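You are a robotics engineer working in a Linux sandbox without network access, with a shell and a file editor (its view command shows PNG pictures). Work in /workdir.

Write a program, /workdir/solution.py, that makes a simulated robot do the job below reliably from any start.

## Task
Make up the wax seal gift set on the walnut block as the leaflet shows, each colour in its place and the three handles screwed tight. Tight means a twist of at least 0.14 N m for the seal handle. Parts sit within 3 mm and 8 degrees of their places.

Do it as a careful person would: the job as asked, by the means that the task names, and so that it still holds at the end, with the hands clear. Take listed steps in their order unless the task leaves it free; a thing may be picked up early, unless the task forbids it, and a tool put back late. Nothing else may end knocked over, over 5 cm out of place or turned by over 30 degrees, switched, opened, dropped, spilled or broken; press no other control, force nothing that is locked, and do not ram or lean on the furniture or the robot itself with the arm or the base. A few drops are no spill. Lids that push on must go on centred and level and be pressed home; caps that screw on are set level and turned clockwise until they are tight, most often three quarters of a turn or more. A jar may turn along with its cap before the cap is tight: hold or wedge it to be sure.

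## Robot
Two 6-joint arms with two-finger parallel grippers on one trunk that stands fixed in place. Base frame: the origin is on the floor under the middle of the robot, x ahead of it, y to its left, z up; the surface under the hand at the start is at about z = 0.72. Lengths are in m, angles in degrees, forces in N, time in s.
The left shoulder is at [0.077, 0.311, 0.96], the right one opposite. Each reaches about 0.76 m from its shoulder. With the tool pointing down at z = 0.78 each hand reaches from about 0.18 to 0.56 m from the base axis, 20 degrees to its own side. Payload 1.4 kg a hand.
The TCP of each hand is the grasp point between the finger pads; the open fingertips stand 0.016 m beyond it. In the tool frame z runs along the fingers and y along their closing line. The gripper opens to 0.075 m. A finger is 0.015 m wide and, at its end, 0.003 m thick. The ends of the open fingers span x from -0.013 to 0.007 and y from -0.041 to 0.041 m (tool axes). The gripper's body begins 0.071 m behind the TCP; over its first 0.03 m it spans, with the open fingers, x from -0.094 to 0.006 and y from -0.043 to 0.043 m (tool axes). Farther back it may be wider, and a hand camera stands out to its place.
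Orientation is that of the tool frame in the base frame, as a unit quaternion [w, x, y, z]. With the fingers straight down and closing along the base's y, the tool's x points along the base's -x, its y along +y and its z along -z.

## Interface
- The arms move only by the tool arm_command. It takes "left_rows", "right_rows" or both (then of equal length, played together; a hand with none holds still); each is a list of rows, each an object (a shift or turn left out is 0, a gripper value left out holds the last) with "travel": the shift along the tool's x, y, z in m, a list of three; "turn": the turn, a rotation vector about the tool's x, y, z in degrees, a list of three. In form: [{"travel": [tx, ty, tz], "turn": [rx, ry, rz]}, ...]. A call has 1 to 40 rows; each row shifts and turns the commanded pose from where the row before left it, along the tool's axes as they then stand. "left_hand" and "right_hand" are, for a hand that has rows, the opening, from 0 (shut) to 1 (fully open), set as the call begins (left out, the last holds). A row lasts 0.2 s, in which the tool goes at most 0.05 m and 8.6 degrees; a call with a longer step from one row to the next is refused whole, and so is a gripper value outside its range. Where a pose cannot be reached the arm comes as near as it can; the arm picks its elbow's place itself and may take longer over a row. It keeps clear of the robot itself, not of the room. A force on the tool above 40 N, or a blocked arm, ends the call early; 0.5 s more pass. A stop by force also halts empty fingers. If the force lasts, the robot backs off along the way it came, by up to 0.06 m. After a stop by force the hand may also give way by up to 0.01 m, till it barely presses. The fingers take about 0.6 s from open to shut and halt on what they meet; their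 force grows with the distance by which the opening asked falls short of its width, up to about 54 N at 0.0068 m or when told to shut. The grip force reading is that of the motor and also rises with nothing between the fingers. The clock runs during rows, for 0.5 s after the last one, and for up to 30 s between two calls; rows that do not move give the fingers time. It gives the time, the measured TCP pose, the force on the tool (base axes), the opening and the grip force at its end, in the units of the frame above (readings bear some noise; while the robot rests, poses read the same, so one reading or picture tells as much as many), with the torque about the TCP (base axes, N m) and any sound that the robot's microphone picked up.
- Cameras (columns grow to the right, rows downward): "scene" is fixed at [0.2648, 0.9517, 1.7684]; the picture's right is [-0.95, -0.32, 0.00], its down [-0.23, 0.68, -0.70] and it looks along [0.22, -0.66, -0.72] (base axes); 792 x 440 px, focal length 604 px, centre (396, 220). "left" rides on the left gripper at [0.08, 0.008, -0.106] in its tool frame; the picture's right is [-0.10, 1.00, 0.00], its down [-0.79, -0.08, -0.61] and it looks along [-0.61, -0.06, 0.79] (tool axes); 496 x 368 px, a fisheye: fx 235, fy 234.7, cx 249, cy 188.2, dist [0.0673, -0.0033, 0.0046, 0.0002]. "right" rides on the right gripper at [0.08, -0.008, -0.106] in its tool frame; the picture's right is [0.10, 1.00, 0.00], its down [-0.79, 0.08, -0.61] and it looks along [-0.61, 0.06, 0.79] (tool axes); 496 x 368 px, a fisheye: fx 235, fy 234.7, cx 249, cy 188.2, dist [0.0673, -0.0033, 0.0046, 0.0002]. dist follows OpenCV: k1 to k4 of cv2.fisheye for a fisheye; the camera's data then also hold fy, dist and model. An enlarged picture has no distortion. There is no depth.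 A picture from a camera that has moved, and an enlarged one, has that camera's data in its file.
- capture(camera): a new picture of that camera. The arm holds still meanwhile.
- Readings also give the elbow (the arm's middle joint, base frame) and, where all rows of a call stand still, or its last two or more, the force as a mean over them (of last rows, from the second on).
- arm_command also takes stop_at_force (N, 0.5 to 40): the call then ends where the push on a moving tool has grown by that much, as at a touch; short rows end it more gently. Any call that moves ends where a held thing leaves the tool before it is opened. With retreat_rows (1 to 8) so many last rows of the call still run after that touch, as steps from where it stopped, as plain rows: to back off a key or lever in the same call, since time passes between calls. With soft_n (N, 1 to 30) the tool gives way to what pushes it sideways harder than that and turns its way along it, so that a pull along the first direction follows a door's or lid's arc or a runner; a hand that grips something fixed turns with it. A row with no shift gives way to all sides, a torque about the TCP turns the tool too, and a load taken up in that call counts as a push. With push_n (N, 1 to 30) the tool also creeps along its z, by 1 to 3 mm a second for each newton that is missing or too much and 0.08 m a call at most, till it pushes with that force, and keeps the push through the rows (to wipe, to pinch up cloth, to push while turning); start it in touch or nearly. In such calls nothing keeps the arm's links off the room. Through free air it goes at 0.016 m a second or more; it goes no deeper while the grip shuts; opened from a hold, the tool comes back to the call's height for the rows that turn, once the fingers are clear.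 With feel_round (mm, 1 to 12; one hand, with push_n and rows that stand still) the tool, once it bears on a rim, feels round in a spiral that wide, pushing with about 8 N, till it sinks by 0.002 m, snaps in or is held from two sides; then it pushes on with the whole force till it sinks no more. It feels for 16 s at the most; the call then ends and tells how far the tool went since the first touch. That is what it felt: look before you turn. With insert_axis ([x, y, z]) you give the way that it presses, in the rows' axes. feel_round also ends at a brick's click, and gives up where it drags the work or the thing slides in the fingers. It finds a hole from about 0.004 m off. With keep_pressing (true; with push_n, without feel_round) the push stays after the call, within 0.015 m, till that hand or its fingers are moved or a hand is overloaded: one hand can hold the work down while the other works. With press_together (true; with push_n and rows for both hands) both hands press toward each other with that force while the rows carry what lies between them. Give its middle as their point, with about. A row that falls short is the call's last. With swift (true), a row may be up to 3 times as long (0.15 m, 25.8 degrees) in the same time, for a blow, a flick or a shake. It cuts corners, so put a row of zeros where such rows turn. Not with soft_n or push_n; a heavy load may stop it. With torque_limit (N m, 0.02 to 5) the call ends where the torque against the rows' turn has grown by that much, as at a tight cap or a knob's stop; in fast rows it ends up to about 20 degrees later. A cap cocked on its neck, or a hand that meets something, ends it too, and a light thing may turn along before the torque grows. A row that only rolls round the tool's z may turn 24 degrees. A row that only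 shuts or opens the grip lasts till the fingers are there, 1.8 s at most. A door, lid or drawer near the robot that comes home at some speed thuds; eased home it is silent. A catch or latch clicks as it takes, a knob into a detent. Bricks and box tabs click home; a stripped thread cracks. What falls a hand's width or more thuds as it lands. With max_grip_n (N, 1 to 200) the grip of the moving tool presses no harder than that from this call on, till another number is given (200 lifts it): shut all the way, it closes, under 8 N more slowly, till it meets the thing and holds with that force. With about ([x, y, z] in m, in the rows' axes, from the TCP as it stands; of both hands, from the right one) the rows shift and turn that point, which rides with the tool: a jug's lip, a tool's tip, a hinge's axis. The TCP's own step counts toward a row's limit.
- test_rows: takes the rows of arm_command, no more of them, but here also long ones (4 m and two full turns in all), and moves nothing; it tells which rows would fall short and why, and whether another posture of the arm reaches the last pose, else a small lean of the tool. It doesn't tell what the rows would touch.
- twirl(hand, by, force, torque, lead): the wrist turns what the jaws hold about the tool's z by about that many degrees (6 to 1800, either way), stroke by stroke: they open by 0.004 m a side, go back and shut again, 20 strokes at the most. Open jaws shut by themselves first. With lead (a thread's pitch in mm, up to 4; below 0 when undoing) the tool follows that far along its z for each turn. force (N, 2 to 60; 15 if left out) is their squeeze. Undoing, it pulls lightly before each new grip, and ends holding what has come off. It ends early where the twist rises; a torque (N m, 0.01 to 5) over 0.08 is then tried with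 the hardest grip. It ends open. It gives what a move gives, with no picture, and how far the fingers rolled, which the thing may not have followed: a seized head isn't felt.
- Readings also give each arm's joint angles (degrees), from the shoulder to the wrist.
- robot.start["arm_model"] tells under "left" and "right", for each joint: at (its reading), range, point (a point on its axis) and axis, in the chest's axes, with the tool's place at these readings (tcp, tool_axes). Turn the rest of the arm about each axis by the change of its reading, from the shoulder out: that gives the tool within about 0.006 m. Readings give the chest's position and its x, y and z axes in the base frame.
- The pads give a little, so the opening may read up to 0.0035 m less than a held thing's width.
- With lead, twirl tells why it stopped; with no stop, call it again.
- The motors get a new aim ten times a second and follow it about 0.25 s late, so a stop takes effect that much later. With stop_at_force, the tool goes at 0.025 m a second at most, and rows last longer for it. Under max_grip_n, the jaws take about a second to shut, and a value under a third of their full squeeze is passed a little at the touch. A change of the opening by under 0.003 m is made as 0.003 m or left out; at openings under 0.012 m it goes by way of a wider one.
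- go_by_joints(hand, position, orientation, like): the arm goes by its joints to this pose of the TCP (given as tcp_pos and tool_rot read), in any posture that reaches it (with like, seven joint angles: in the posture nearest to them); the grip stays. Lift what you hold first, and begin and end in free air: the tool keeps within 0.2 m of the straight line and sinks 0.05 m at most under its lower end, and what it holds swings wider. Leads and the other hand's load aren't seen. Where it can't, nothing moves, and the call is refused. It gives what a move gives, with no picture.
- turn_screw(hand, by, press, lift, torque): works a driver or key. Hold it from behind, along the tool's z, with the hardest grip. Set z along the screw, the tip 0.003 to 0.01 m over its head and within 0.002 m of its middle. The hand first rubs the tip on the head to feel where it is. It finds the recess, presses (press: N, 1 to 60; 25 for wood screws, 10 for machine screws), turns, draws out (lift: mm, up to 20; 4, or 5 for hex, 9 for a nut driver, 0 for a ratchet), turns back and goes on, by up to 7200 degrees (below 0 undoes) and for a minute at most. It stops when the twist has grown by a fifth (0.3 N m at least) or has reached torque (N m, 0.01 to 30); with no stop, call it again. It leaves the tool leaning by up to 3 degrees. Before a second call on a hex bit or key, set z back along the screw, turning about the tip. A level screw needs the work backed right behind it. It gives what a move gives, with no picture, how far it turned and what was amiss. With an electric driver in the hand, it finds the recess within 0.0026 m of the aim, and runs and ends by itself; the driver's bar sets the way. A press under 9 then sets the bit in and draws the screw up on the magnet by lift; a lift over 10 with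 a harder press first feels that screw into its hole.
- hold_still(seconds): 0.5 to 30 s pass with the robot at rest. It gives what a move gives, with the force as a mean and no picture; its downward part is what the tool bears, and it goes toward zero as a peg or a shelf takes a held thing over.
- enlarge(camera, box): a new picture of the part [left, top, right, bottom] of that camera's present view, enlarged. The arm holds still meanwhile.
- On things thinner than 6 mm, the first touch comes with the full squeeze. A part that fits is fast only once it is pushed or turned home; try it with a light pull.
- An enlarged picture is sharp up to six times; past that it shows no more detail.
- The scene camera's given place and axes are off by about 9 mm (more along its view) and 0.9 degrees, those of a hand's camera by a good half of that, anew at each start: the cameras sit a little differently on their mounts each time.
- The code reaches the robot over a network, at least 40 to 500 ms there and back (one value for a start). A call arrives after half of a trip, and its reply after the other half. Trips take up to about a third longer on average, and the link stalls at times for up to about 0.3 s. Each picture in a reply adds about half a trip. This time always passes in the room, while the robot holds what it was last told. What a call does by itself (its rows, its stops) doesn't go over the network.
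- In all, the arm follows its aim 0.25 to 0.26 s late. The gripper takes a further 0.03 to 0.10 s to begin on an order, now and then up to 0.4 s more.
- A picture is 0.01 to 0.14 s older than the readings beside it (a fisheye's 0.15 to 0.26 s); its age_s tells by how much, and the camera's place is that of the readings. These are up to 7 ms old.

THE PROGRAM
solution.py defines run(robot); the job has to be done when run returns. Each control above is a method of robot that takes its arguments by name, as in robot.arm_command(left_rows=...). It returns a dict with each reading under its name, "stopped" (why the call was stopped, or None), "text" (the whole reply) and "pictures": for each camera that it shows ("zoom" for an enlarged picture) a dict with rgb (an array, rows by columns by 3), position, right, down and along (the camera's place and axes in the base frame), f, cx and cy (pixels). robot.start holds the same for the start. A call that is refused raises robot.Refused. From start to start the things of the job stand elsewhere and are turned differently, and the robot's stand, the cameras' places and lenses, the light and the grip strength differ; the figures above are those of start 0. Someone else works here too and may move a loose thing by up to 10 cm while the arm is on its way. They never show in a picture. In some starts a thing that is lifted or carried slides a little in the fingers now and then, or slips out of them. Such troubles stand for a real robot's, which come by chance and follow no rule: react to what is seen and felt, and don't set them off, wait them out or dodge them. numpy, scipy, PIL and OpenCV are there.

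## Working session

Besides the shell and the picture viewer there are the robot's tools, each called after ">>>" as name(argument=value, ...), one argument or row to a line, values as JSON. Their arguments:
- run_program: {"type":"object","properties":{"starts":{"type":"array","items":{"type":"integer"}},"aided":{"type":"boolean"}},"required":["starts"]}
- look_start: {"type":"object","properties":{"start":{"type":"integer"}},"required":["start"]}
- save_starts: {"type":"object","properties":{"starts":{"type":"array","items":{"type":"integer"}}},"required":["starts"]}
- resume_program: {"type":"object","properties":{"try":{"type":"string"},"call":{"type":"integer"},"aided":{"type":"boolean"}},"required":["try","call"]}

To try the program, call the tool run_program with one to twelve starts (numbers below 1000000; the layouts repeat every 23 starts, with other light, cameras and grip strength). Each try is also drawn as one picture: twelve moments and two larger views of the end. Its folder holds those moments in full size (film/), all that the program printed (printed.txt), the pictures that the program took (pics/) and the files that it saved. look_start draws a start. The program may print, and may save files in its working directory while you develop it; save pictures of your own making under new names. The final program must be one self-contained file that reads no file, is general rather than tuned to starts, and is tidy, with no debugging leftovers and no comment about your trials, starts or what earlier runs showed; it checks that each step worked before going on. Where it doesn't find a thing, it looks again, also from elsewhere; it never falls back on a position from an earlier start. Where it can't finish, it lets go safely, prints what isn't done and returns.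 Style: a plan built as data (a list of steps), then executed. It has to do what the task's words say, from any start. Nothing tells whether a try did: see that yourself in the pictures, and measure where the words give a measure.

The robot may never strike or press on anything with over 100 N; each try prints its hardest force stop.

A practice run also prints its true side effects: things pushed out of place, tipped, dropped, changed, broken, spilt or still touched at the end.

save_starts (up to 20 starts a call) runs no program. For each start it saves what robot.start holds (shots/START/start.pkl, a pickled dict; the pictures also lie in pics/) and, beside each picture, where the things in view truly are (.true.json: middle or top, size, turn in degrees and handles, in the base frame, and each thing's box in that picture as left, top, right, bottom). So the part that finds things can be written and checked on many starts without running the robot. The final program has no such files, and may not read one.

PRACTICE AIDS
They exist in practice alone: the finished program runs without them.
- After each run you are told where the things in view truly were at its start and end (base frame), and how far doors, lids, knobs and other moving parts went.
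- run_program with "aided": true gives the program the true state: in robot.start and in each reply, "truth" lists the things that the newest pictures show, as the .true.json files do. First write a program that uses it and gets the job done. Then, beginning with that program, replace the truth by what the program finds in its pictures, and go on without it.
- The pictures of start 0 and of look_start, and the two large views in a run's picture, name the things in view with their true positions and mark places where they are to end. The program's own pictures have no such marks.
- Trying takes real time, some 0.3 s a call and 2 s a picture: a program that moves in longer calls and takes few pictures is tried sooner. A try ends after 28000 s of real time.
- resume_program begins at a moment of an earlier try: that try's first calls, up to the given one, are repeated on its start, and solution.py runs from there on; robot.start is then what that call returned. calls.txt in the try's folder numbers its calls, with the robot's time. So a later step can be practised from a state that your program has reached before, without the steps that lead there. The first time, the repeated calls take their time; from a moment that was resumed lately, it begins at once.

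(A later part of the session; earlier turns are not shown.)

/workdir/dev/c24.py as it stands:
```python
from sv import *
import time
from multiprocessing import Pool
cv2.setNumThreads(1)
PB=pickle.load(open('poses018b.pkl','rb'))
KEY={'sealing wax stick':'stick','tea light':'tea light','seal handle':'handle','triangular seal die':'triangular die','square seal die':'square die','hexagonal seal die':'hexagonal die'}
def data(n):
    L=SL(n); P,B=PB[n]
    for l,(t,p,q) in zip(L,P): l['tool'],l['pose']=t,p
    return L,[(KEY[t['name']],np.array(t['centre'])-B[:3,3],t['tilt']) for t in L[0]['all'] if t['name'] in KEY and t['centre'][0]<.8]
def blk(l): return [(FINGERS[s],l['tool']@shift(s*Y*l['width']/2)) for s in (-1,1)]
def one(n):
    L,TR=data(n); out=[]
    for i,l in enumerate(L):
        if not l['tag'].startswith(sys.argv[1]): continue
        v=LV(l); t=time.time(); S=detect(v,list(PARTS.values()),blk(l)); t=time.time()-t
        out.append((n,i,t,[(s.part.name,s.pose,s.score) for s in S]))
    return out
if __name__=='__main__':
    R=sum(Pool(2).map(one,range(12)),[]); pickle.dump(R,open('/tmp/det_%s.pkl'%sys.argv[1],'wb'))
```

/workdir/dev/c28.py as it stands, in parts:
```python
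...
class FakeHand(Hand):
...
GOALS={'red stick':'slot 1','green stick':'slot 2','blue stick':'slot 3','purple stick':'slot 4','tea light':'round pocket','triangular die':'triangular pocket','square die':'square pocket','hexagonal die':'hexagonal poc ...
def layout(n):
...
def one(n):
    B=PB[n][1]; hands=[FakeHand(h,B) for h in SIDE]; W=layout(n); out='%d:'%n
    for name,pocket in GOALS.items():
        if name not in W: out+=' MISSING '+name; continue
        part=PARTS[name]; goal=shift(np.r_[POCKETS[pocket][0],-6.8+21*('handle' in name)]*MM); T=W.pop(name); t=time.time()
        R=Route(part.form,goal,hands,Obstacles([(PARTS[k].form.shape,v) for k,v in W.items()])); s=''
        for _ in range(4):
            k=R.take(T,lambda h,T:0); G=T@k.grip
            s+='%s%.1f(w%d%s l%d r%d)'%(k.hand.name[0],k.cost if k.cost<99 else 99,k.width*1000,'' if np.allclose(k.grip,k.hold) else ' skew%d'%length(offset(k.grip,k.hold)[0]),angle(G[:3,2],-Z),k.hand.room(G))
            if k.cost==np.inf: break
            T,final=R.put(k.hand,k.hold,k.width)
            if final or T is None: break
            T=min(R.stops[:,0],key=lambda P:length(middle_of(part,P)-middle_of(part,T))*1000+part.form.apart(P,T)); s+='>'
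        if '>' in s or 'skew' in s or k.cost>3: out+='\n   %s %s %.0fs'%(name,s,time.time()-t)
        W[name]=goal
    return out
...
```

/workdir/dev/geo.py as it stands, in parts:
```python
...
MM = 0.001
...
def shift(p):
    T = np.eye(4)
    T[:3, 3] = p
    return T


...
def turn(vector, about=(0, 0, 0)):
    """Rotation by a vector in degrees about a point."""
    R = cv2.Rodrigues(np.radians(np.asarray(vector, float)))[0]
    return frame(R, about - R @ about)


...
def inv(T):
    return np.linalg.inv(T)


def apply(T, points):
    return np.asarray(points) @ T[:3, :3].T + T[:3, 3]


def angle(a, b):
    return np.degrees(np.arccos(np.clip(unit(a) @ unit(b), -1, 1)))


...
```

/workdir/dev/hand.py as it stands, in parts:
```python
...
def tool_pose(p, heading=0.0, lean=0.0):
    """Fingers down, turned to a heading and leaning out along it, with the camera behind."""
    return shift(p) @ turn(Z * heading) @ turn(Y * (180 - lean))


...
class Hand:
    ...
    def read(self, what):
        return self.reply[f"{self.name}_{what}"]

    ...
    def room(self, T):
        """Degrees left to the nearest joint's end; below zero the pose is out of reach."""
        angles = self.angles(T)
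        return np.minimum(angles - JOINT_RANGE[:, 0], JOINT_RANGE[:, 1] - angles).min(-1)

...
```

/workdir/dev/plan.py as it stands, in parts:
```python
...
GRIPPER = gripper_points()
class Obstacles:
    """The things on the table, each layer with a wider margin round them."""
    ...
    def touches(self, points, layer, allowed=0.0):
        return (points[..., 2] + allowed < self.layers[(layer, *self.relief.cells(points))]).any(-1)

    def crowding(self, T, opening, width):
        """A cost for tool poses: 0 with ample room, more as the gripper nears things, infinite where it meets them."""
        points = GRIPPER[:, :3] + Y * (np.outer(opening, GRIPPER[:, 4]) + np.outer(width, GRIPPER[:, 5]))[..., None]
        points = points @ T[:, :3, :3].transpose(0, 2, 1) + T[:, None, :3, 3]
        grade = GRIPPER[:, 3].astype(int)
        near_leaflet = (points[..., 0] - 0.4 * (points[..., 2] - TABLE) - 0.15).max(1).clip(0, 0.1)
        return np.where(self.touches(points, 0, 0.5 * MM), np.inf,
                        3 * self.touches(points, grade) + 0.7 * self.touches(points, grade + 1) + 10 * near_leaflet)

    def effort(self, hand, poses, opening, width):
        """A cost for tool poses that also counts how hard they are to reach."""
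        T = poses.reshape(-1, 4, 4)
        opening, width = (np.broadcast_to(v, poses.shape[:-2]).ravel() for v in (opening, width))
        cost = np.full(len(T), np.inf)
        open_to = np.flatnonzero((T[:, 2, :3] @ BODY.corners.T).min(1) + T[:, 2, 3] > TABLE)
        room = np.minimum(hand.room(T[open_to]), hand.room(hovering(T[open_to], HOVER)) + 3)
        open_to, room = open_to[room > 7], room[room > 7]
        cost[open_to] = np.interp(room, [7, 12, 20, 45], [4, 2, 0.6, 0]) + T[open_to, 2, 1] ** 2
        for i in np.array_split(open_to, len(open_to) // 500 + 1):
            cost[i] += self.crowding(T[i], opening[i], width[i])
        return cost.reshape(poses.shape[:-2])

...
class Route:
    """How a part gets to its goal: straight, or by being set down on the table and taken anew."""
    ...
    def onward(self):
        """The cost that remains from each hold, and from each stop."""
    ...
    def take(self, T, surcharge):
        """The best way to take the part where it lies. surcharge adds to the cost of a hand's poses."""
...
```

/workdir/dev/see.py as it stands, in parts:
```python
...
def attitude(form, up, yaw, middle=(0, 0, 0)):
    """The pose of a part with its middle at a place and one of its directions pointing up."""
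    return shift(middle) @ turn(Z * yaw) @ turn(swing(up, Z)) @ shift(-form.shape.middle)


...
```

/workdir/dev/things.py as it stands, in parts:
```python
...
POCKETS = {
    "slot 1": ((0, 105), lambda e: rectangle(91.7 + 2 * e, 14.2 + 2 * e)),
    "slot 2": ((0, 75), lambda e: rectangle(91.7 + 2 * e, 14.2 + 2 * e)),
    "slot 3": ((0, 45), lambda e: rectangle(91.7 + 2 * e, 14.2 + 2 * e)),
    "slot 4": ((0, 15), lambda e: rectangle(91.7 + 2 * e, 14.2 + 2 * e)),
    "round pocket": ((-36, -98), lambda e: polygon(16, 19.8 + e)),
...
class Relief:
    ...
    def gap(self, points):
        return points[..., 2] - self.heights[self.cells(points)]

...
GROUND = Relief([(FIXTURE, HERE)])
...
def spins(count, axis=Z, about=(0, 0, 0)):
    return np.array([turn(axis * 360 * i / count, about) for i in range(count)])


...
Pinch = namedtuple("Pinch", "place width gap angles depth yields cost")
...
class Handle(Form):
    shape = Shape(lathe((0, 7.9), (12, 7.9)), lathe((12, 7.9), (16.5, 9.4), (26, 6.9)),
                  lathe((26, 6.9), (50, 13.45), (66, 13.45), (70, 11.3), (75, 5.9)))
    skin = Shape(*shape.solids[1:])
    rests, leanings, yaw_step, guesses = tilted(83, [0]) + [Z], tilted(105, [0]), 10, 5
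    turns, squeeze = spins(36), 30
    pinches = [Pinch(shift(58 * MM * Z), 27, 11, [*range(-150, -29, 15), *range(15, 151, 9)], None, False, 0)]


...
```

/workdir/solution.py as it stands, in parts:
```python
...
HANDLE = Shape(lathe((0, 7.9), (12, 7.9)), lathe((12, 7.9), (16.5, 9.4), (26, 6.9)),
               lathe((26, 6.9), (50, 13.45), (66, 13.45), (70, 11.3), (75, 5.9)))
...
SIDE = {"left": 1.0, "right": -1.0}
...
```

View /tmp/m.png

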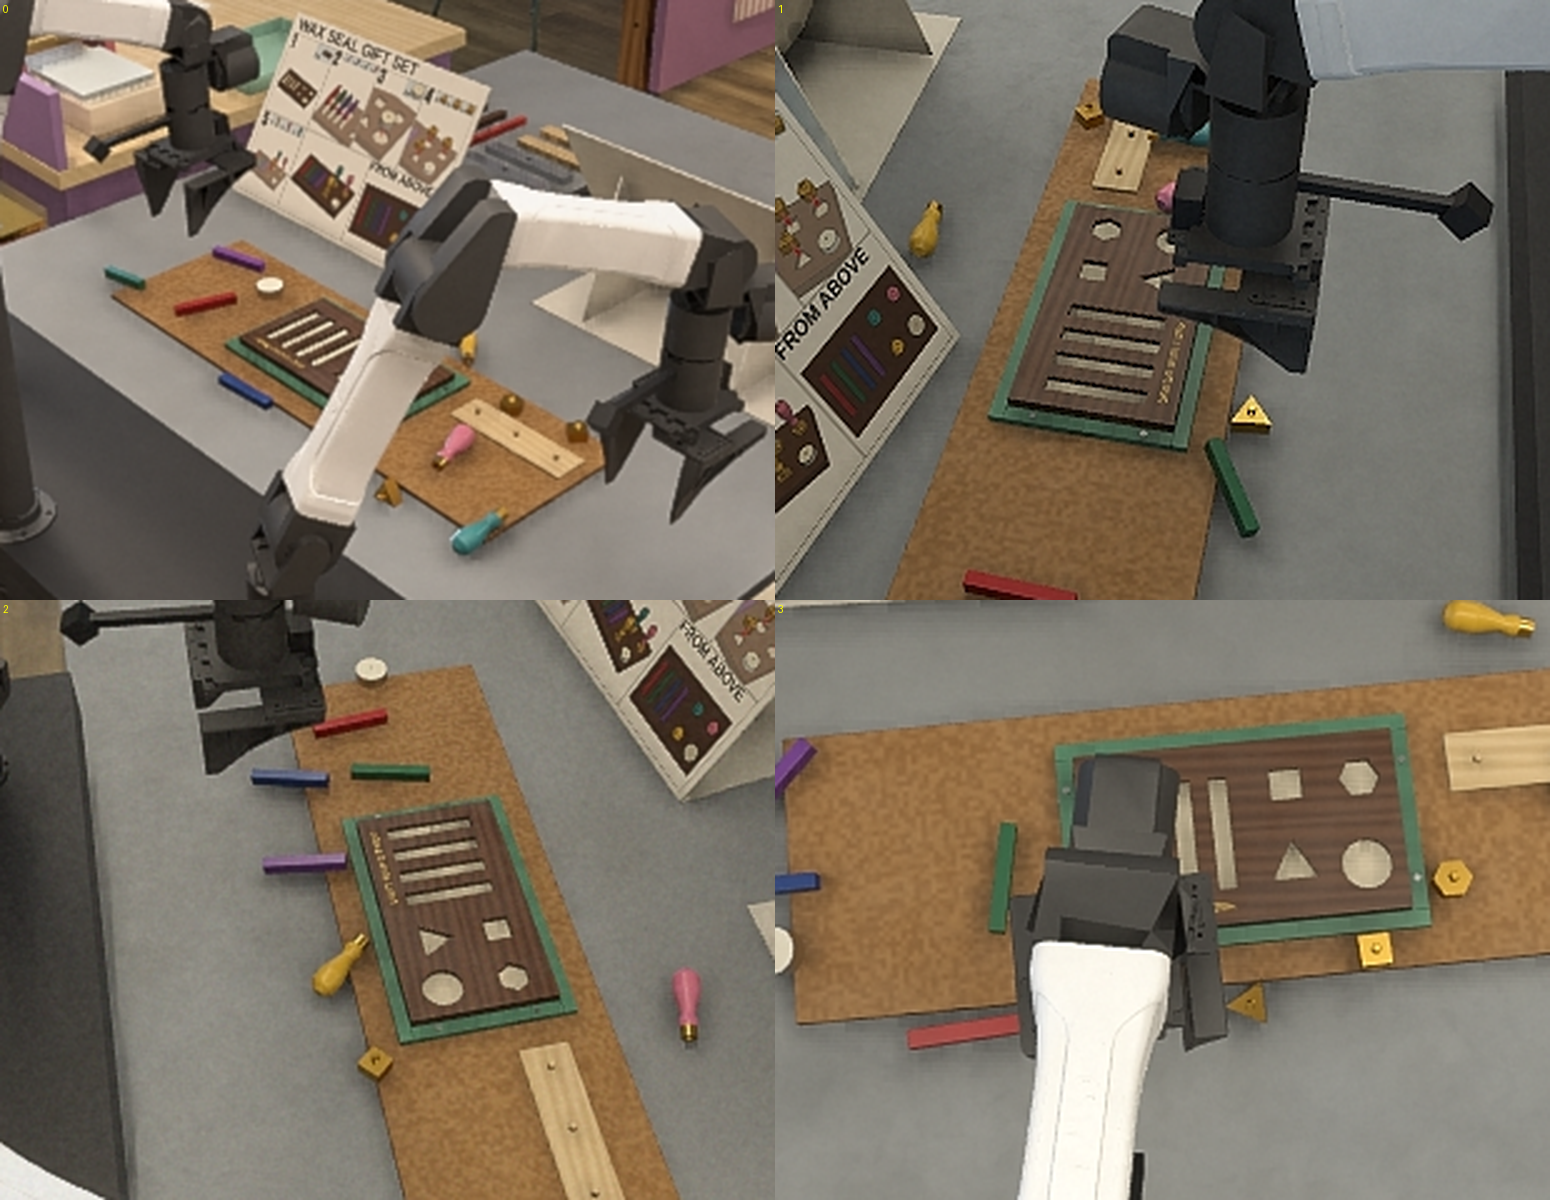

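```bash
cd /workdir/dev; python3 - <<'E'
import re
s=open('things.py').read()
s=s.replace('''    turns, squeeze = spins(36), 30
    pinches = [Pinch(shift(58 * MM * Z), 27, 11, [*range(-150, -29, 15), *range(15, 151, 9)], None, False, 0)]
''','''    turns, squeeze = spins(60), 30
    pinches = [Pinch(shift(58 * MM * Z), 27, 11, [*range(-150, -29, 15), *range(15, 151, 9)], None, False, 0)]
    pinches += [Pinch(shift(56 * MM * Z) @ turn(Y * 90) @ turn(Z * spin), 27, 6, range(-30, 31, 15), depth, False, cost)
                for spin in (0, 180) for depth, cost in ((6, 3), (3, 6), (1, 9))]
''')
open('things.py','w').write(s)
s=open('plan.py').read()
s=s.replace('''        return np.where(self.touches(points, 0, 0.5 * MM), np.inf,
''','''        yielding = np.outer((opening - width) * T[:, 2, 1], -GRIPPER[:, 4]).clip(0, 3 * MM)
        return np.where(self.touches(points, 0, 0.5 * MM + yielding), np.inf,
''')
open('plan.py','w').write(s)
s=open('c28.py').read()
s=s.replace("        if name not in W: out+=' MISSING '+name; continue\n","        if name not in W: out+=' MISSING '+name; continue\n        if len(sys.argv)>1 and sys.argv[1] not in name: W[name]=shift(np.r_[POCKETS[pocket][0],-6.8]*MM); continue\n")
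s=s.replace("l%d r%d)'","l%d r%d a%d d%.0f)'").replace("k.hand.room(G))","k.hand.room(G),angle(G[:3,1],Z)-90,16-apply(inv(k.hold),56*MM*Z)[2]*1000)")
open('c28.py','w').write(s)
E
time OMP_NUM_THREADS=1 python3 c28.py handle
```

```text
0:
   pink handle r8.3(w27 l27 r13 a5 d10)>l0.0(w27 l31 r44 a0 d8) 3s
1:
2:
   teal handle r9.9(w27 l32 r12 a19 d4)>l0.0(w27 l22 r53 a0 d8) 3s
3:
   yellow handle l11.7(w27 l41 r21 a28 d4)>r0.0(w27 l14 r53 a0 d8) 3s
   pink handle r4.0(w27 l23 r70 a0 d10)>l0.0(w27 l22 r47 a0 d8) 3s
4:
   teal handle r6.4(w27 l19 r20 a17 d9)>r0.0(w27 l32 r47 a5 d8) 3s
5:
   teal handle r4.9(w27 l32 r42 a-23 d8) 0s
6:
7:
   yellow handle r3.6(w27 l18 r13 a-17 d9) 0s
   teal handle l99.0(w27 l49 r-81 a0 d11) 3s
   pink handle r6.2(w27 l42 r37 a-42 d9)>r0.0(w27 l14 r53 a0 d8) 3s
8:
9:
   yellow handle l12.4(w27 l65 r9 a64 d4) 3s
   pink handle r5.4(w27 l4 r23 a0 d9) 0s
10:
   teal handle r4.0(w27 l32 r57 a0 d10)>l0.0(w27 l22 r47 a0 d8) 3s
   pink handle l11.8(w27 l55 r14 a-53 d4) 3s
11:
   yellow handle r14.1(w27 l50 r10 a35 d4)>l0.0(w27 l22 r49 a0 d8) 3s
   teal handle r4.7(w27 l25 r52 a0 d8)>l0.0(w27 l32 r53 a-5 d8) 3s
   pink handle r4.0(w27 l23 r46 a0 d8)>l0.0(w27 l22 r49 a0 d8) 3s
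real	0m29.486s
user	0m42.728s
sys	0m1.361s
```

```bash
cd /workdir/dev; python3 - <<'E'
s=open('plan.py').read()
s=s.replace("[4, 2, 0.6, 0]) + T[open_to, 2, 1] ** 2","[4, 2, 0.6, 0])\n        cost += T[:, 2, 1] ** 2 + 10 * T[:, 2, 1] ** 4")
open('plan.py','w').write(s)
E
cat > c32.py <<'E'
from c28 import *
n=7; name='teal handle'
B=PB[n][1]; hands=[FakeHand(h,B) for h in SIDE]; W=layout(n); T=W.pop(name)
for k in list(W):
    if 'pink' not in k: W[k]=shift(np.r_[POCKETS[GOALS[k]][0],-6.8]*MM)
ob=Obstacles([(PARTS[k].form.shape,v) for k,v in W.items()])
R=Route(HANDLE,shift(np.r_[36,-40,14]*MM),hands,ob)
poses,openings,costs,hold=R.takes; h=hands[1]
c=ob.effort(h,T@HANDLE.turns[:,None]@poses,openings,R.widths[hold])
for i in range(len(poses)):
    if c[:,i].min()<99: print(i,hold[i],'%.0f'%angle(poses[i][:3,2],-Z),c[:,i].min().round(1),R.onward[0][h][hold[i]].round(1))
print(R.onward[0][h].round(0)); print(T,apply(T,HANDLE.shape.corners)[:,2].min())
E
OMP_NUM_THREADS=1 python3 c32.py
```

```text
44 22 132 0.9 inf
45 22 132 0.2 inf
46 23 141 0.7 inf
47 23 141 0.7 inf
[inf inf  4.  4.  4.  4.  0.  1.  1. inf  0.  0.  0.  0.  0.  0.  4.  4.  4.  4.  4.  4. inf inf inf  4.  4.  4.  4.  0.  4.  4.  4.  4.  0.  4.  4.  4.  4.  0.  0.  1.  4.  4.  4.  0.  1.  4.  4.
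  4.  0.  1.  4.  4.  4.]
[[ 0.17 -0.01  0.98  0.09]
 [-0.02 -1.   -0.01 -0.26]
 [ 0.98 -0.01 -0.17 -0.  ]
 [ 0.    0.    0.    1.  ]] -0.02800000086426735
```

```bash
cd /workdir/dev; python3 - <<'E'
s=open('things.py').read()
s=s.replace('''    turns, squeeze = spins(60), 30
''','''    turns, tips, squeeze = spins(60), [18 * Y, -18 * Y], 30
''')
s=s.replace('''    pinches += [Pinch(shift(56 * MM * Z) @ turn(Y * 90) @ turn(Z * spin), 27, 6, range(-30, 31, 15), depth, False, cost)
                for spin in (0, 180) for depth, cost in ((6, 3), (3, 6), (1, 9))]
''','''    pinches += [Pinch(shift(z * MM * Z) @ turn(Y * 90) @ turn(Z * spin), width, 6, range(-45, 46, 15), depth, False, cost)
                for z, width, depth, cost in ((56, 27, 6, 3), (56, 27, 3, 5), (56, 27, 1, 8), (6, 16, 5, 5), (6, 16, 2, 8))
                for spin in (0, 180)]
''')
open('things.py','w').write(s)
E
cat > c33.py <<'E'
from c28 import *
B=shift([.515,.025,.748]); hands=[FakeHand(h,B) for h in SIDE]; ob=Obstacles([])
R=Route(HANDLE,shift(np.r_[36,-40,14]*MM),hands,ob); R.onward
def f(a):
    x,y=a; s=''
    for yaw in range(0,360,20):
        T=attitude(HANDLE,HANDLE.rests[0],yaw,np.array([x-.515,y-.025,0])); T=shift(-Z*GROUND.gap(apply(T,HANDLE.shape.surface)).min())@T
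        k=R.take(T,lambda h,T:0); s+='%3.0f'%k.cost if k.cost<99 else '  -'
    return '%.2f %.2f'%(x,y)+s
for o in Pool(2).map(f,[(x,y) for x in (.68,.71,.735,.75) for y in (0,-.06,-.15,-.3)]): print(o)
E
time OMP_NUM_THREADS=1 python3 c33.py
```

```text
0.68 0.00 16 12 11  7  8 10 15 15 18  - 18 15 14 12  9 12 10 11
0.68 -0.06  9  6  4  6  7  9 13 13 17 14 13 10 11 11 11 10  8  8
0.68 -0.15  2  2  2  4  6  8 10 12  9  9  9  9  9  9  9  6  7  5
0.68 -0.30  1  1  3  5  6  9  8  8  8  8  7  6  8  9  6  5  3  2
0.71 0.00  - 18 15 11 11 13 17 20  -  -  - 20 17 15 12 12 13 16
0.71 -0.06  - 25 10  8  9 12 15 18 20  -  - 14 14 13 15 12 10 13
0.71 -0.15  4  6  6  6  8 10 13 15 13 10 10 13 11 12 11  9  9  6
0.71 -0.30  3  3  5  6  9 11 10  9 10 10 10  9 10 11  9  6  5  3
0.73 0.00  -  - 18 16 15 18 22  -  -  -  -  - 22 19 15 17 17  -
0.73 -0.06  -  - 16 11 12 14 18 21  -  -  -  - 18 18 18 14 13 18
0.73 -0.15 11  -  9  9 10 13 14 14 14 16  - 14 14 13 14 11 10 10
0.73 -0.30  -  6  6  9 10 13 12 12 11 11 11 12 12 13 10  9  6  6
0.75 0.00  -  - 19 20 18 20  -  -  -  -  -  -  - 21 18 21 18  -
0.75 -0.06  -  -  - 14 14 17 20  -  -  -  -  -  - 20 20 17 13 23
0.75 -0.15  -  - 10 10 13 14 15 20 15  -  - 16 17 15 16 13 11 11
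0.75 -0.30  -  9  8  9 12 14 13 14 14  - 14 14 13 14 12  9  8  9
real	0m22.248s
user	0m23.966s
sys	0m1.312s
```

```bash
cd /workdir/runs; ls 017_start0 | head -30; for r in 013 014 015 016 017; do echo == $r; ls ${r}_start0/*.py 2>/dev/null; head -c 1500 ${r}_start0/printed.txt; done; ls ../dev/old
```

```text
a0.png
a1.png
a10.png
a11.png
a12.png
a13.png
a14.png
a15.png
a16.png
a17.png
a18.png
a19.png
a2.png
a20.png
a21.png
a22.png
a23.png
a24.png
a25.png
a3.png
a4.png
a5.png
a6.png
a7.png
a8.png
a9.png
calls.txt
film
film.png
log.pkl
== 013
013_start0/solution.py
Traceback (most recent call last):
  File "solution.py", line 537, in run
    try: trial(Recorder(robot))
         ~~~~~^^^^^^^^^^^^^^^^^
  File "solution.py", line 540, in trial
    h=Hand(robot,"right"); h.follow([],opening=.075,rest=3); calibrate(h)
  File "solution.py", line 390, in __init__
    self.mount = inv(self.reading) @ frame(Rotation.from_matrix(axes).as_matrix(), self.lens["position"])
                     ^^^^^^^^^^^^
  File "solution.py", line 397, in reading
    return frame(Rotation.from_quat(np.roll(self.read("tool_rot"), -1)).as_matrix(), self.read("tcp_pos"))
                                            ~~~~~~~~~^^^^^^^^^^^^
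  File "solution.py", line 393, in read
    return self.reply[f"{self.name}_{what}"]
           ~~~~~~~~~~^^^^^^^^^^^^^^^^^^^^^^^
KeyError: 'right_tool_rot'
== 014
014_start0/solution.py
cal right [-5.91 -0.45  1.38] [ 0.04  0.04 -0.07] 0.69
  block q 0.72 change [0.78 0.72 0.32] [ 1.88  0.05 -4.63] error [ 0.81 -2.81  3.79] [-0.12  3.05  0.37]
room 37.35936235527794 [-18.43  49.84  98.46  35.78  25.7   80.64]
 handle q 0.87 foot [ 468.03 -252.63  736.09] axis [-0.2  -0.98  0.06]
 handle q 0.84 foot [ 470.57 -255.5   736.92] axis [-0.2  -0.98  0.05]
shut t 64.3 w 25.8 g 27.1 F [1.5, 0.0, -0.5] M [0.01, 0.03, -0.02] 
 handle q 0.87 foot [ 471.02 -255.41  836.75] axis [-0.22 -0.97  0.06]
  block q 0.51 change [-0.07 -2.6  -1.08] [-2.62  4.55  1.45] error [ 0.63 -5.41  2.74] [-2.74  7.61  1.82]
die q 0.42 [547.67 -14.59 740.68] rot [ 0.45 -0.14  0.12]
 handle q 0.83 foot [546.7  -11.12 817.  ] axis [-0.04  0.02  1.  ]
([0.547, -0.016, 0.86], -173.0, 3, [0.822, 0.898])
  block q 0.66 change [-1.02 -0.23 -0.57] [ 2.04 -6.98  4.99] error [-0.43 -5.63  2.22] [-0.71  0.63  6.81]
die q 0.63 [551.38 -15.28 741.19] rot [ 0.22 -0.27  0.01]
 handle q 0.83 foot [548.78 -21.15 783.08] axis [-0.01  0.    1.  ]
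([0.548, -0.021, 0.82], -172.0, 2, [0.782, 0.859])
  block q 0.63 change [-0.1   0.15  0.24] [0.26 0.8  0.35] error [-0.52 -5.47  2.46] [-0.45  1.43  7.17]
die q 0.61 [551.33 -15.07 740.85] rot [ 0.14 -0.12  0.15]
 handle q 0.84 foot [551.18 -14.43 769.13] axis [ 0. -0.  1.]
([0.551, -0.015, 0.807], -172.0, 2, [0.768, 0.845])
 handle q 0.85 foot [553.34 -13.96 770.96] axis [-0.01 -0.    1.  ]
([0.553, -0.015, 0.808], -172.0, 2, [0.77, 0.846])
z 0.024 t 89.2 w 25.8 g 26== 015
015_start0/solution.py
turn t 97 w 25.8 F [2.5, -0.2, 1.0] M [0.03, 0.01, 0.05]  ([0.552, -0.014, 0.8], 169.0, 1) ([0.551, -0.014, 0.754], 89.0, 1)
turn t 99 w 25.8 F [2.6, 1.2, -2.9] M [0.06, -0.14, 0.07]  ([0.551, -0.014, 0.8], 147.0, 1) ([0.55, -0.015, 0.754], 88.0, 1)
turn t 102 w 25.8 F [0.1, -0.4, -0.4] M [0.08, -0.16, 0.05]  ([0.55, -0.015, 0.802], 128.0, 0) ([0.55, -0.016, 0.756], 90.0, 0)
turn t 104 w 25.8 F [-0.5, -2.1, -0.3] M [0.08, -0.15, 0.09]  ([0.55, -0.015, 0.8], 108.0, 1) ([0.55, -0.016, 0.754], 90.0, 1)
open t 106 w 41.7 F [-0.6, -1.0, 1.0] M [0.06, -0.02, 0.05]  ([0.55, -0.016, 0.799], 108.0, 0) ([0.55, -0.016, 0.753], 90.0, 0)
back t 113 w 41.7 F [-2.6, -1.5, 0.2] M [-0.02, 0.02, -0.05]  ([0.55, -0.016, 0.799], 108.0, 0) ([0.55, -0.016, 0.753], 90.0, 0)
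shut t 115 w 26.0 F [0.2, 0.8, 0.6] M [0.01, -0.01, 0.02]  ([0.55, -0.016, 0.799], 108.0, 0) ([0.55, -0.016, 0.753], 90.0, 0)
turned t 120 w 26.0 F [0.8, -1.7, -0.2] M [-0.03, -0.15, 0.07]  ([0.55, -0.015, 0.803], 28.0, 1) ([0.55, -0.015, 0.757], 90.0, 1)
open t 122 w 42.0 F [-1.1, -0.6, 1.1] M [0.0, -0.05, -0.01]  ([0.55, -0.015, 0.799], 28.0, 0) ([0.55, -0.015, 0.753], 90.0, 0)
back t 127 w 42.0 F [-1.5, 0.4, 0.2] M [-0.03, -0.03, -0.07]  ([0.55, -0.015, 0.799], 28.0, 0) ([0.55, -0.015, 0.753], 90.0, 0)
shut t 129 w 25.5 F [0.4, -0.4, 1.1] M [-0.05, 0.04, 0.03]  ([0.549, -0.015, 0.799], 28.0, 1) ([0.55, -0.015, 0.754], 90.0, 1)
turned t 134 w 25.5 F [-1.7, -2.6, 1.2] M [-0.02, -0.01, 0.07]  ([0.549, -0.013, 0.805], -52.0, 3) (== 016
016_start0/solution.py
turned t 100 [ 9.09  0.25 79.36] F [-4.5, -3.2, 6.6] M [0.05, -0.03, 0.07]  ([0.554, -0.014, 0.8], 102.0, 3) ([0.552, -0.014, 0.754], 88.0, 3)

turned t 112 [10.6   1.39 77.28] F [-2.0, -3.2, 4.6] M [-0.04, -0.09, 0.01]  ([0.555, -0.014, 0.8], 17.0, 4) ([0.552, -0.014, 0.754], 88.0, 4)
turned t 124 [11.3   0.91 77.38] F [-2.9, -2.7, 5.5] M [0.04, -0.07, 0.02]  ([0.555, -0.013, 0.8], -68.0, 3) ([0.552, -0.014, 0.754], 90.0, 3)
turned t 137 [12.29  2.17 75.25] F [0.7, -2.2, 7.1] M [-0.07, -0.08, 0.08]  ([0.558, -0.014, 0.8], -153.0, 7) ([0.553, -0.014, 0.755], 88.0, 7)
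turned t 149 [11.2   1.9  77.46] F [-2.9, -3.0, 6.4] M [0.02, -0.06, 0.02]  ([0.555, -0.013, 0.799], 122.0, 4) ([0.552, -0.014, 0.754], 89.0, 4)
turned t 161 [12.1   1.39 76.41] F [0.6, 0.2, 6.8] M [-0.03, -0.07, 0.08]  ([0.556, -0.014, 0.799], 37.0, 5) ([0.552, -0.014, 0.755], 88.0, 5)
turned t 174 [11.31  1.43 78.  ] F [-0.3, -0.9, 6.2] M [0.04, -0.03, 0.04]  ([0.554, -0.013, 0.798], -48.0, 3) ([0.552, -0.014, 0.754], 88.0, 3)
turned t 186 [12.1   1.39 77.29] F [-2.7, -3.1, 4.7] M [0.03, -0.06, 0.02]  ([0.555, -0.013, 0.798], -133.0, 4) ([0.553, -0.014, 0.754], 90.0, 4)
turned t 198 [10.01  1.14 77.74] F [-0.6, 0.7, 7.6] M [0.03, -0.01, 0.02]  ([0.555, -0.014, 0.798], 142.0, 4) ([0.553, -0.014, 0.754], 89.0, 4)
turned t 210 [ 9.9  1.8 77.5] F [-0.2, -0.7, 6.5] M [0.0, -0.02, 0.07]  ([0.554, -0.013, 0.797], 56.0, 3) ([0.552, -0.014, 0.754], 88.0, 3)
turned t 222 [11.5   1.4  76.74] F [-2.2, -1.7, 6.1] M [0.04, -== 017
017_start0/solution.py
open hd -9.9 F [1.7, 1.1, 0.2] Mz 0.0  0.795 -174.0 0 0.753 89.0 97.0 []
shut hd 54.8 F [0.3, -0.7, -0.7] Mz 0.01  0.795 -174.0 1 0.754 89.0 97.0 []
pressed hd 55.0 F [-3.3, -2.2, 4.2] Mz 0.01  0.795 -174.0 1 0.754 89.0 97.0 []
cmd 3 hd 52.9 F [-0.5, -1.7, 3.7] Mz 0.18  0.795 -176.0 0 0.753 87.0 97.0 []
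cmd 6 hd 51.2 F [0.6, -3.0, 4.5] Mz 0.8  0.795 -176.0 1 0.754 86.0 98.0 []
cmd 9 hd 48.1 F [0.9, -2.0, 1.4] Mz 0.57  0.795 -176.0 2 0.754 87.0 97.0 []
cmd 12 hd 44.9 F [3.2, 0.7, 1.3] Mz 0.56  0.795 -176.0 2 0.754 87.0 97.0 []
cmd 15 hd 41.5 F [2.8, -0.7, 0.0] Mz 0.55  0.795 -176.0 2 0.754 87.0 97.0 []
cmd 18 hd 38.5 F [1.4, 0.0, 0.8] Mz 0.49  0.795 -176.0 2 0.754 87.0 97.0 []
cmd 21 hd 35.4 F [0.6, -1.1, 0.3] Mz 0.46  0.795 -176.0 2 0.754 87.0 97.0 []
cmd 24 hd 32.2 F [3.0, 0.3, -0.4] Mz 0.4  0.795 -176.0 2 0.754 87.0 97.0 []
cmd 27 hd 29.5 F [-0.4, -2.0, 0.0] Mz 0.5  0.795 -176.0 1 0.754 87.0 97.0 []
cmd 30 hd 26.7 F [1.7, -0.2, 1.4] Mz 0.57  0.795 -176.0 1 0.754 86.0 98.0 []
cmd 33 hd 23.6 F [-2.2, -2.0, 0.9] Mz 0.54  0.795 -176.0 1 0.754 86.0 98.0 []
cmd 36 hd 20.4 F [0.9, 0.2, 1.9] Mz 0.45  0.795 -176.0 2 0.754 86.0 98.0 []
cmd 39 hd 17.2 F [-2.9, -2.1, 2.9] Mz 0.46  0.795 -176.0 2 0.754 86.0 98.0 []
cmd 42 hd 14.2 F [-2.3, -2.4, 2.8] Mz 0.35  0.795 -176.0 2 0.754 86.0 98.0 []
cmd 45 hd 11.2 F [-2.4, -2.8, 2.6] Mz 0.46  0.795 -176.0 2 0.754 86.0 98.0 []
cmd 48 hd 8.7 F [-1.8, -2.3, 1.5] Mz 0.52  0.795 -176.0 2 0.754 86.0 98.0 []
cmd 51 hd 5.3 F [-1.7, -3.9, 3.2] Mz 0.58  c1.py
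c10.py
c11.py
c12.py
c13.py
c16.py
c18.py
c2.py
c3.py
c4.py
c5.py
c6.py
c7.py
c8.py
c9.py
e1.py
e2.py
e3.py
e4.py
e6.py
e9.py
explib.py
geo.py
grid.py
hand.py
kin.py
rec.py
t1.py
things.py
vis.py
xl.py
```

```bash
cd /workdir/runs; sed -n '/^def trial/,$p' 017_start0/solution.py; tail -n 12 017_start0/printed.txt; sed -n '/^def trial/,$p' 014_start0/solution.py
```

```text
def trial(robot):
    h=Hand(robot,"right"); h.mount=shift(-np.array([-5.91,-.45,1.38])*MM)@h.mount
    h.error=np.array([-0.52,-5.47,2.46]),np.array([-0.45,1.43,7.17])*MM
    die=shift([.552,-.014,.7412]); c=die[:3,3]
    def see(tag):
        v=h.look(np.r_[around(SQUARE,die,.003),around(SQUARE,shift(Z*.015)@die,0)]); snap(v,[],'a%d'%v.index)
        T=h.pose; a,b=tr('handle',c),tr('square seal',c)
        print(tag,'hd %.1f'%np.degrees(np.arctan2(T[1,2],T[0,2])),'F',h.read('contact_force'),'Mz',h.read('wrist_torque')[2],h.reply['stopped'] or '',a[0][2],a[1],a[2],b[0][2],b[1],(a[1]-b[1])%360,[l for l in h.reply['text'].split('\n') if 'sound' in l or 'hear' in l])
    h.follow([],opening=.045,rest=2); see('open')
    G=tool_pose(c+[0,0,.073],55,57)@shift([.003,0,-.005])
    h.follow([turn(-Z*a,c)@G for a in np.arange(63,-1,-7)]); reach(h,G)
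    h.follow([],opening=0,rest=4,max_grip_n=200); see('shut')
    h.follow([shift(-Z*.004)@h.pose]); see('pressed')
    for k in range(22):
        A=h.pose; st=h.follow([turn(-Z*a,c)@A for a in (1.5,3)],rest=2); see('cmd %d'%(3*k+3))
    h.follow([],opening=.045,rest=2); see('open')
cmd 36 hd 20.4 F [0.9, 0.2, 1.9] Mz 0.45  0.795 -176.0 2 0.754 86.0 98.0 []
cmd 39 hd 17.2 F [-2.9, -2.1, 2.9] Mz 0.46  0.795 -176.0 2 0.754 86.0 98.0 []
cmd 42 hd 14.2 F [-2.3, -2.4, 2.8] Mz 0.35  0.795 -176.0 2 0.754 86.0 98.0 []
cmd 45 hd 11.2 F [-2.4, -2.8, 2.6] Mz 0.46  0.795 -176.0 2 0.754 86.0 98.0 []
cmd 48 hd 8.7 F [-1.8, -2.3, 1.5] Mz 0.52  0.795 -176.0 2 0.754 86.0 98.0 []
cmd 51 hd 5.3 F [-1.7, -3.9, 3.2] Mz 0.58  0.795 -176.0 2 0.754 86.0 98.0 []
cmd 54 hd 2.1 F [-1.8, -3.2, 3.9] Mz 0.52  0.795 -176.0 2 0.754 86.0 98.0 []
cmd 57 hd -0.9 F [-3.0, -1.7, 4.6] Mz 0.44  0.795 -176.0 2 0.754 86.0 98.0 []
cmd 60 hd -4.2 F [-3.2, -3.5, 4.2] Mz 0.42  0.795 -176.0 2 0.754 86.0 98.0 []
cmd 63 hd -7.0 F [-3.2, -3.1, 3.8] Mz 0.45  0.795 -176.0 2 0.754 86.0 98.0 []
cmd 66 hd -9.9 F [-2.7, -3.5, 5.2] Mz 0.5  0.795 -176.0 2 0.754 86.0 98.0 []
open hd -10.9 F [-2.6, -2.7, 0.4] Mz 0.07  0.795 -175.0 0 0.753 87.0 98.0 []
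def trial(robot):
    h=Hand(robot,"right"); h.follow([],opening=.075,rest=3); calibrate(h)
    B=shift([.515,.025,BLOCK_TOP]); h.error=np.array([0,-3.5,3.5]),np.array([-2,3,5])*MM
    h.move(tool_pose([.44,-.05,.88],20,15)); relocate(h,B,wide=True)
    die=B@shift(np.r_[POCKETS['square'][0],-POCKET_DEPTH]*MM)
    P=shift([.459,-.295,.741])@turn(Z*-100)@turn(Y*83)@shift(-Z*.0375)
    L=57
    def grasp(P):
        a=P[:3,2]; y=unit(np.cross(Z,a)); up=np.cross(a,y)
        z=-a*np.cos(np.radians(L))-up*np.sin(np.radians(L))
        return frame(np.array([np.cross(y,z),y,z]).T,apply(P,[0,0,.058]))@shift([.003,0,-.005])
    G=grasp(P); print('room',joint_room('right',G),joint_angles('right',G))
    h.move(shift(Z*.09)@G,opening=.05); P=fit_handle(h,P,True); G=grasp(P)
    reach(h,shift(Z*.025)@G); P=fit_handle(h,P); G=grasp(P); reach(h,G)
    h.follow([],opening=0,rest=3,max_grip_n=30); state(h,'shut'); held=inv(h.pose)@P
    h.move(shift(Z*.10)@h.pose); T=fit_handle(h,h.pose@held); held=inv(h.pose)@T
    head=heading_to(h,die[:3,3])
    def carry(z,hd,die):
        T=shift(apply(die,[0,0,z])); H=T@inv(held)
        a=np.degrees(np.arctan2(H[1,2],H[0,2])); return turn(Z*(hd-a),T[:3,3])@H
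    h.move(carry(.075,head+40,die))
    for z in (.04,.029,.029):
        relocate(h,B,others=[(HANDLE,h.pose@held),(SQUARE,die)])
        v=h.look(around(SQUARE,die)); die,q=fit(v,SQUARE,die,[1,1,1,1,1,1],None,h.blockers(),span=12); show('die q %.2f'%q,die); die=shift(die[:3,3])
        T=fit_handle(h,h.pose@held); held=inv(h.pose)@T; print(tr('handle',T[:3,3]))
        reach(h,carry(z,head+40,die))
    T=fit_handle(h,h.pose@held); print(tr('handle',T[:3,3]))
    for z in (.024,.021,.018):
        h.move(carry(z,head+40,die),step=.002); state(h,'z %.3f'%z); T=fit_handle(h,h.pose@held); print(tr('handle',T[:3,3]),tr('square seal',T[:3,3]))
```

```bash
cd /workdir/dev; cat > c34.py <<'E'
from c28 import *
import itertools
def G(name,z=0): return shift(np.r_[POCKETS[GOALS[name]][0],-6.8+z]*MM)
base=[(PARTS[k].form.shape,G(k)) for k in GOALS if 'handle' not in k]
heads=np.arange(-180,180,5); leans=[-60,-45,-30,10,20,30,40,50,60,70]
def sweep(ob,h,name,lean):
    T=np.array([G(name,18)@shift(58*MM*Z)@tool_pose([0,0,0],a,lean)@shift(np.array([2,0,-7])*MM) for a in heads])
    ok=(h.room(T)>8)&(ob.crowding(T,np.full(len(T),.043),np.full(len(T),.027))<2.5)
    best=cur=0
    for v in np.r_[ok,ok]: cur=cur+1 if v else 0; best=max(best,cur)
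    return max(0,min(best-1,72))*5
print(leans)
for bx,by in ((.515,-.075),(.515,.125),(.565,-.075),(.565,.025),(.565,.125)):
    hands=[FakeHand(h,shift([bx,by,.748])) for h in SIDE]
    for order in (('teal','pink','yellow'),('pink','teal','yellow')):
        things=list(base)
        for c in order:
            ob=Obstacles(things); name=c+' handle'
            print(bx,by,c,' | '.join(' '.join('%3d'%sweep(ob,h,name,l) for l in leans) for h in hands))
            things.append((HANDLE.shape,G(name,16)))
            if order[0]=='pink' and c=='teal': break
E
OMP_NUM_THREADS=1 python3 c34.py
```

```text
[-60, -45, -30, 10, 20, 30, 40, 50, 60, 70]
0.515 -0.075 teal   0   0   0   0   0   0  50  90 100  20 |  10  20  20   0 160 160 160 160 155  35
0.515 -0.075 pink   0   0   0   0   0   0   0  40  30  10 |  15  20  25 220 190 180 170 165 125 100
0.515 -0.075 yellow   0   0   0   0   0  70 110 120 130  75 |  25  30  40 215 210 200 185 175 165 140
0.515 -0.075 pink   0   0   0   0   0   0   0  40  75  10 |  15  20  25 220 190 180 170 165 160 100
0.515 -0.075 teal   0   0   0   0   0   0  50  90 100  20 |  10  20  20   0 160 160 160 160  85  20
0.515 0.125 teal  10  15  15   0 140 155 155 155 150  20 |   0   0   0   0   0   0  75 100 115  40
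0.515 0.125 pink   5   5   5   0  55 120 135 140  70  50 |   0   0   0   0   0  80 110 125 130 110
0.515 0.125 yellow  20  30  30 215 205 195 185 175 165 105 |   0   5   5   0   0 105 125 135 135 115
0.515 0.125 pink   5  10  10   0  55 120 135 140 140  50 |   0   0   0   0   0  80 110 125 130 110
0.515 0.125 teal  10  15  15   0 140 155 155 155 130  20 |   0   0   0   0   0   0  75 100  50  20
0.565 -0.075 teal   0   0   0   0   0   0   0  45  75  20 |   5   5   5   0   0 105 125 135 140  30
0.565 -0.075 pink   0   0   0   0   0   0   0   0   5   0 |   5  10  10   0  85 125 140 145 115  95
0.565 -0.075 yellow   0   0   0   0   0   0  70  95 110  75 |  15  20  25 215 185 175 170 165 160 145
0.565 -0.075 pink   0   0   0   0   0   0   0   0  25   0 |  10  10  10   0  85 125 140 145 145  95
0.565 -0.075 teal   0   0   0   0   0   0   0  45  75  20 |   5   5   0   0   0 105 125 135  80  20
0.565 0.025 teal   0   0   0   0   0   0  70 100 110  20 |   0   0   0   0   0  15  90 110 120  30
0.565 0.025 pink   0   0   0   0   0   0   0  70  40  30 |   0   0   0   0   0  85 115 125 120 100
0.565 0.025 yellow   5   5   5   0  10 110 130 135 140  90 |   5  10  10   0  95 130 140 145 145 130
0.565 0.025 pink   0   0   0   0   0   0   0  70  90  30 |   0   0   0   0   0  85 115 125 135 100
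0.565 0.025 teal   0   0   0   0   0   0  70 100 110  20 |   0   0   0   0   0  15  90 110  60  20
0.565 0.125 teal   5   5   0   0   0  90 115 125 135  20 |   0   0   0   0   0   0   0  65  90  25
0.565 0.125 pink   0   0   0   0   0  35  95 115  65  45 |   0   0   0   0   0   0  65  95 110 100
0.565 0.125 yellow  10  20  20 175 170 170 165 160 155 105 |   0   0   0   0   0  25  90 110 120 115
0.565 0.125 pink   0   0   0   0   0  35  95 115 125  45 |   0   0   0   0   0   0  65  95 110 100
0.565 0.125 teal   5   0   0   0   0  90 115 125 120  20 |   0   0   0   0   0   0   0  65  40  20
```

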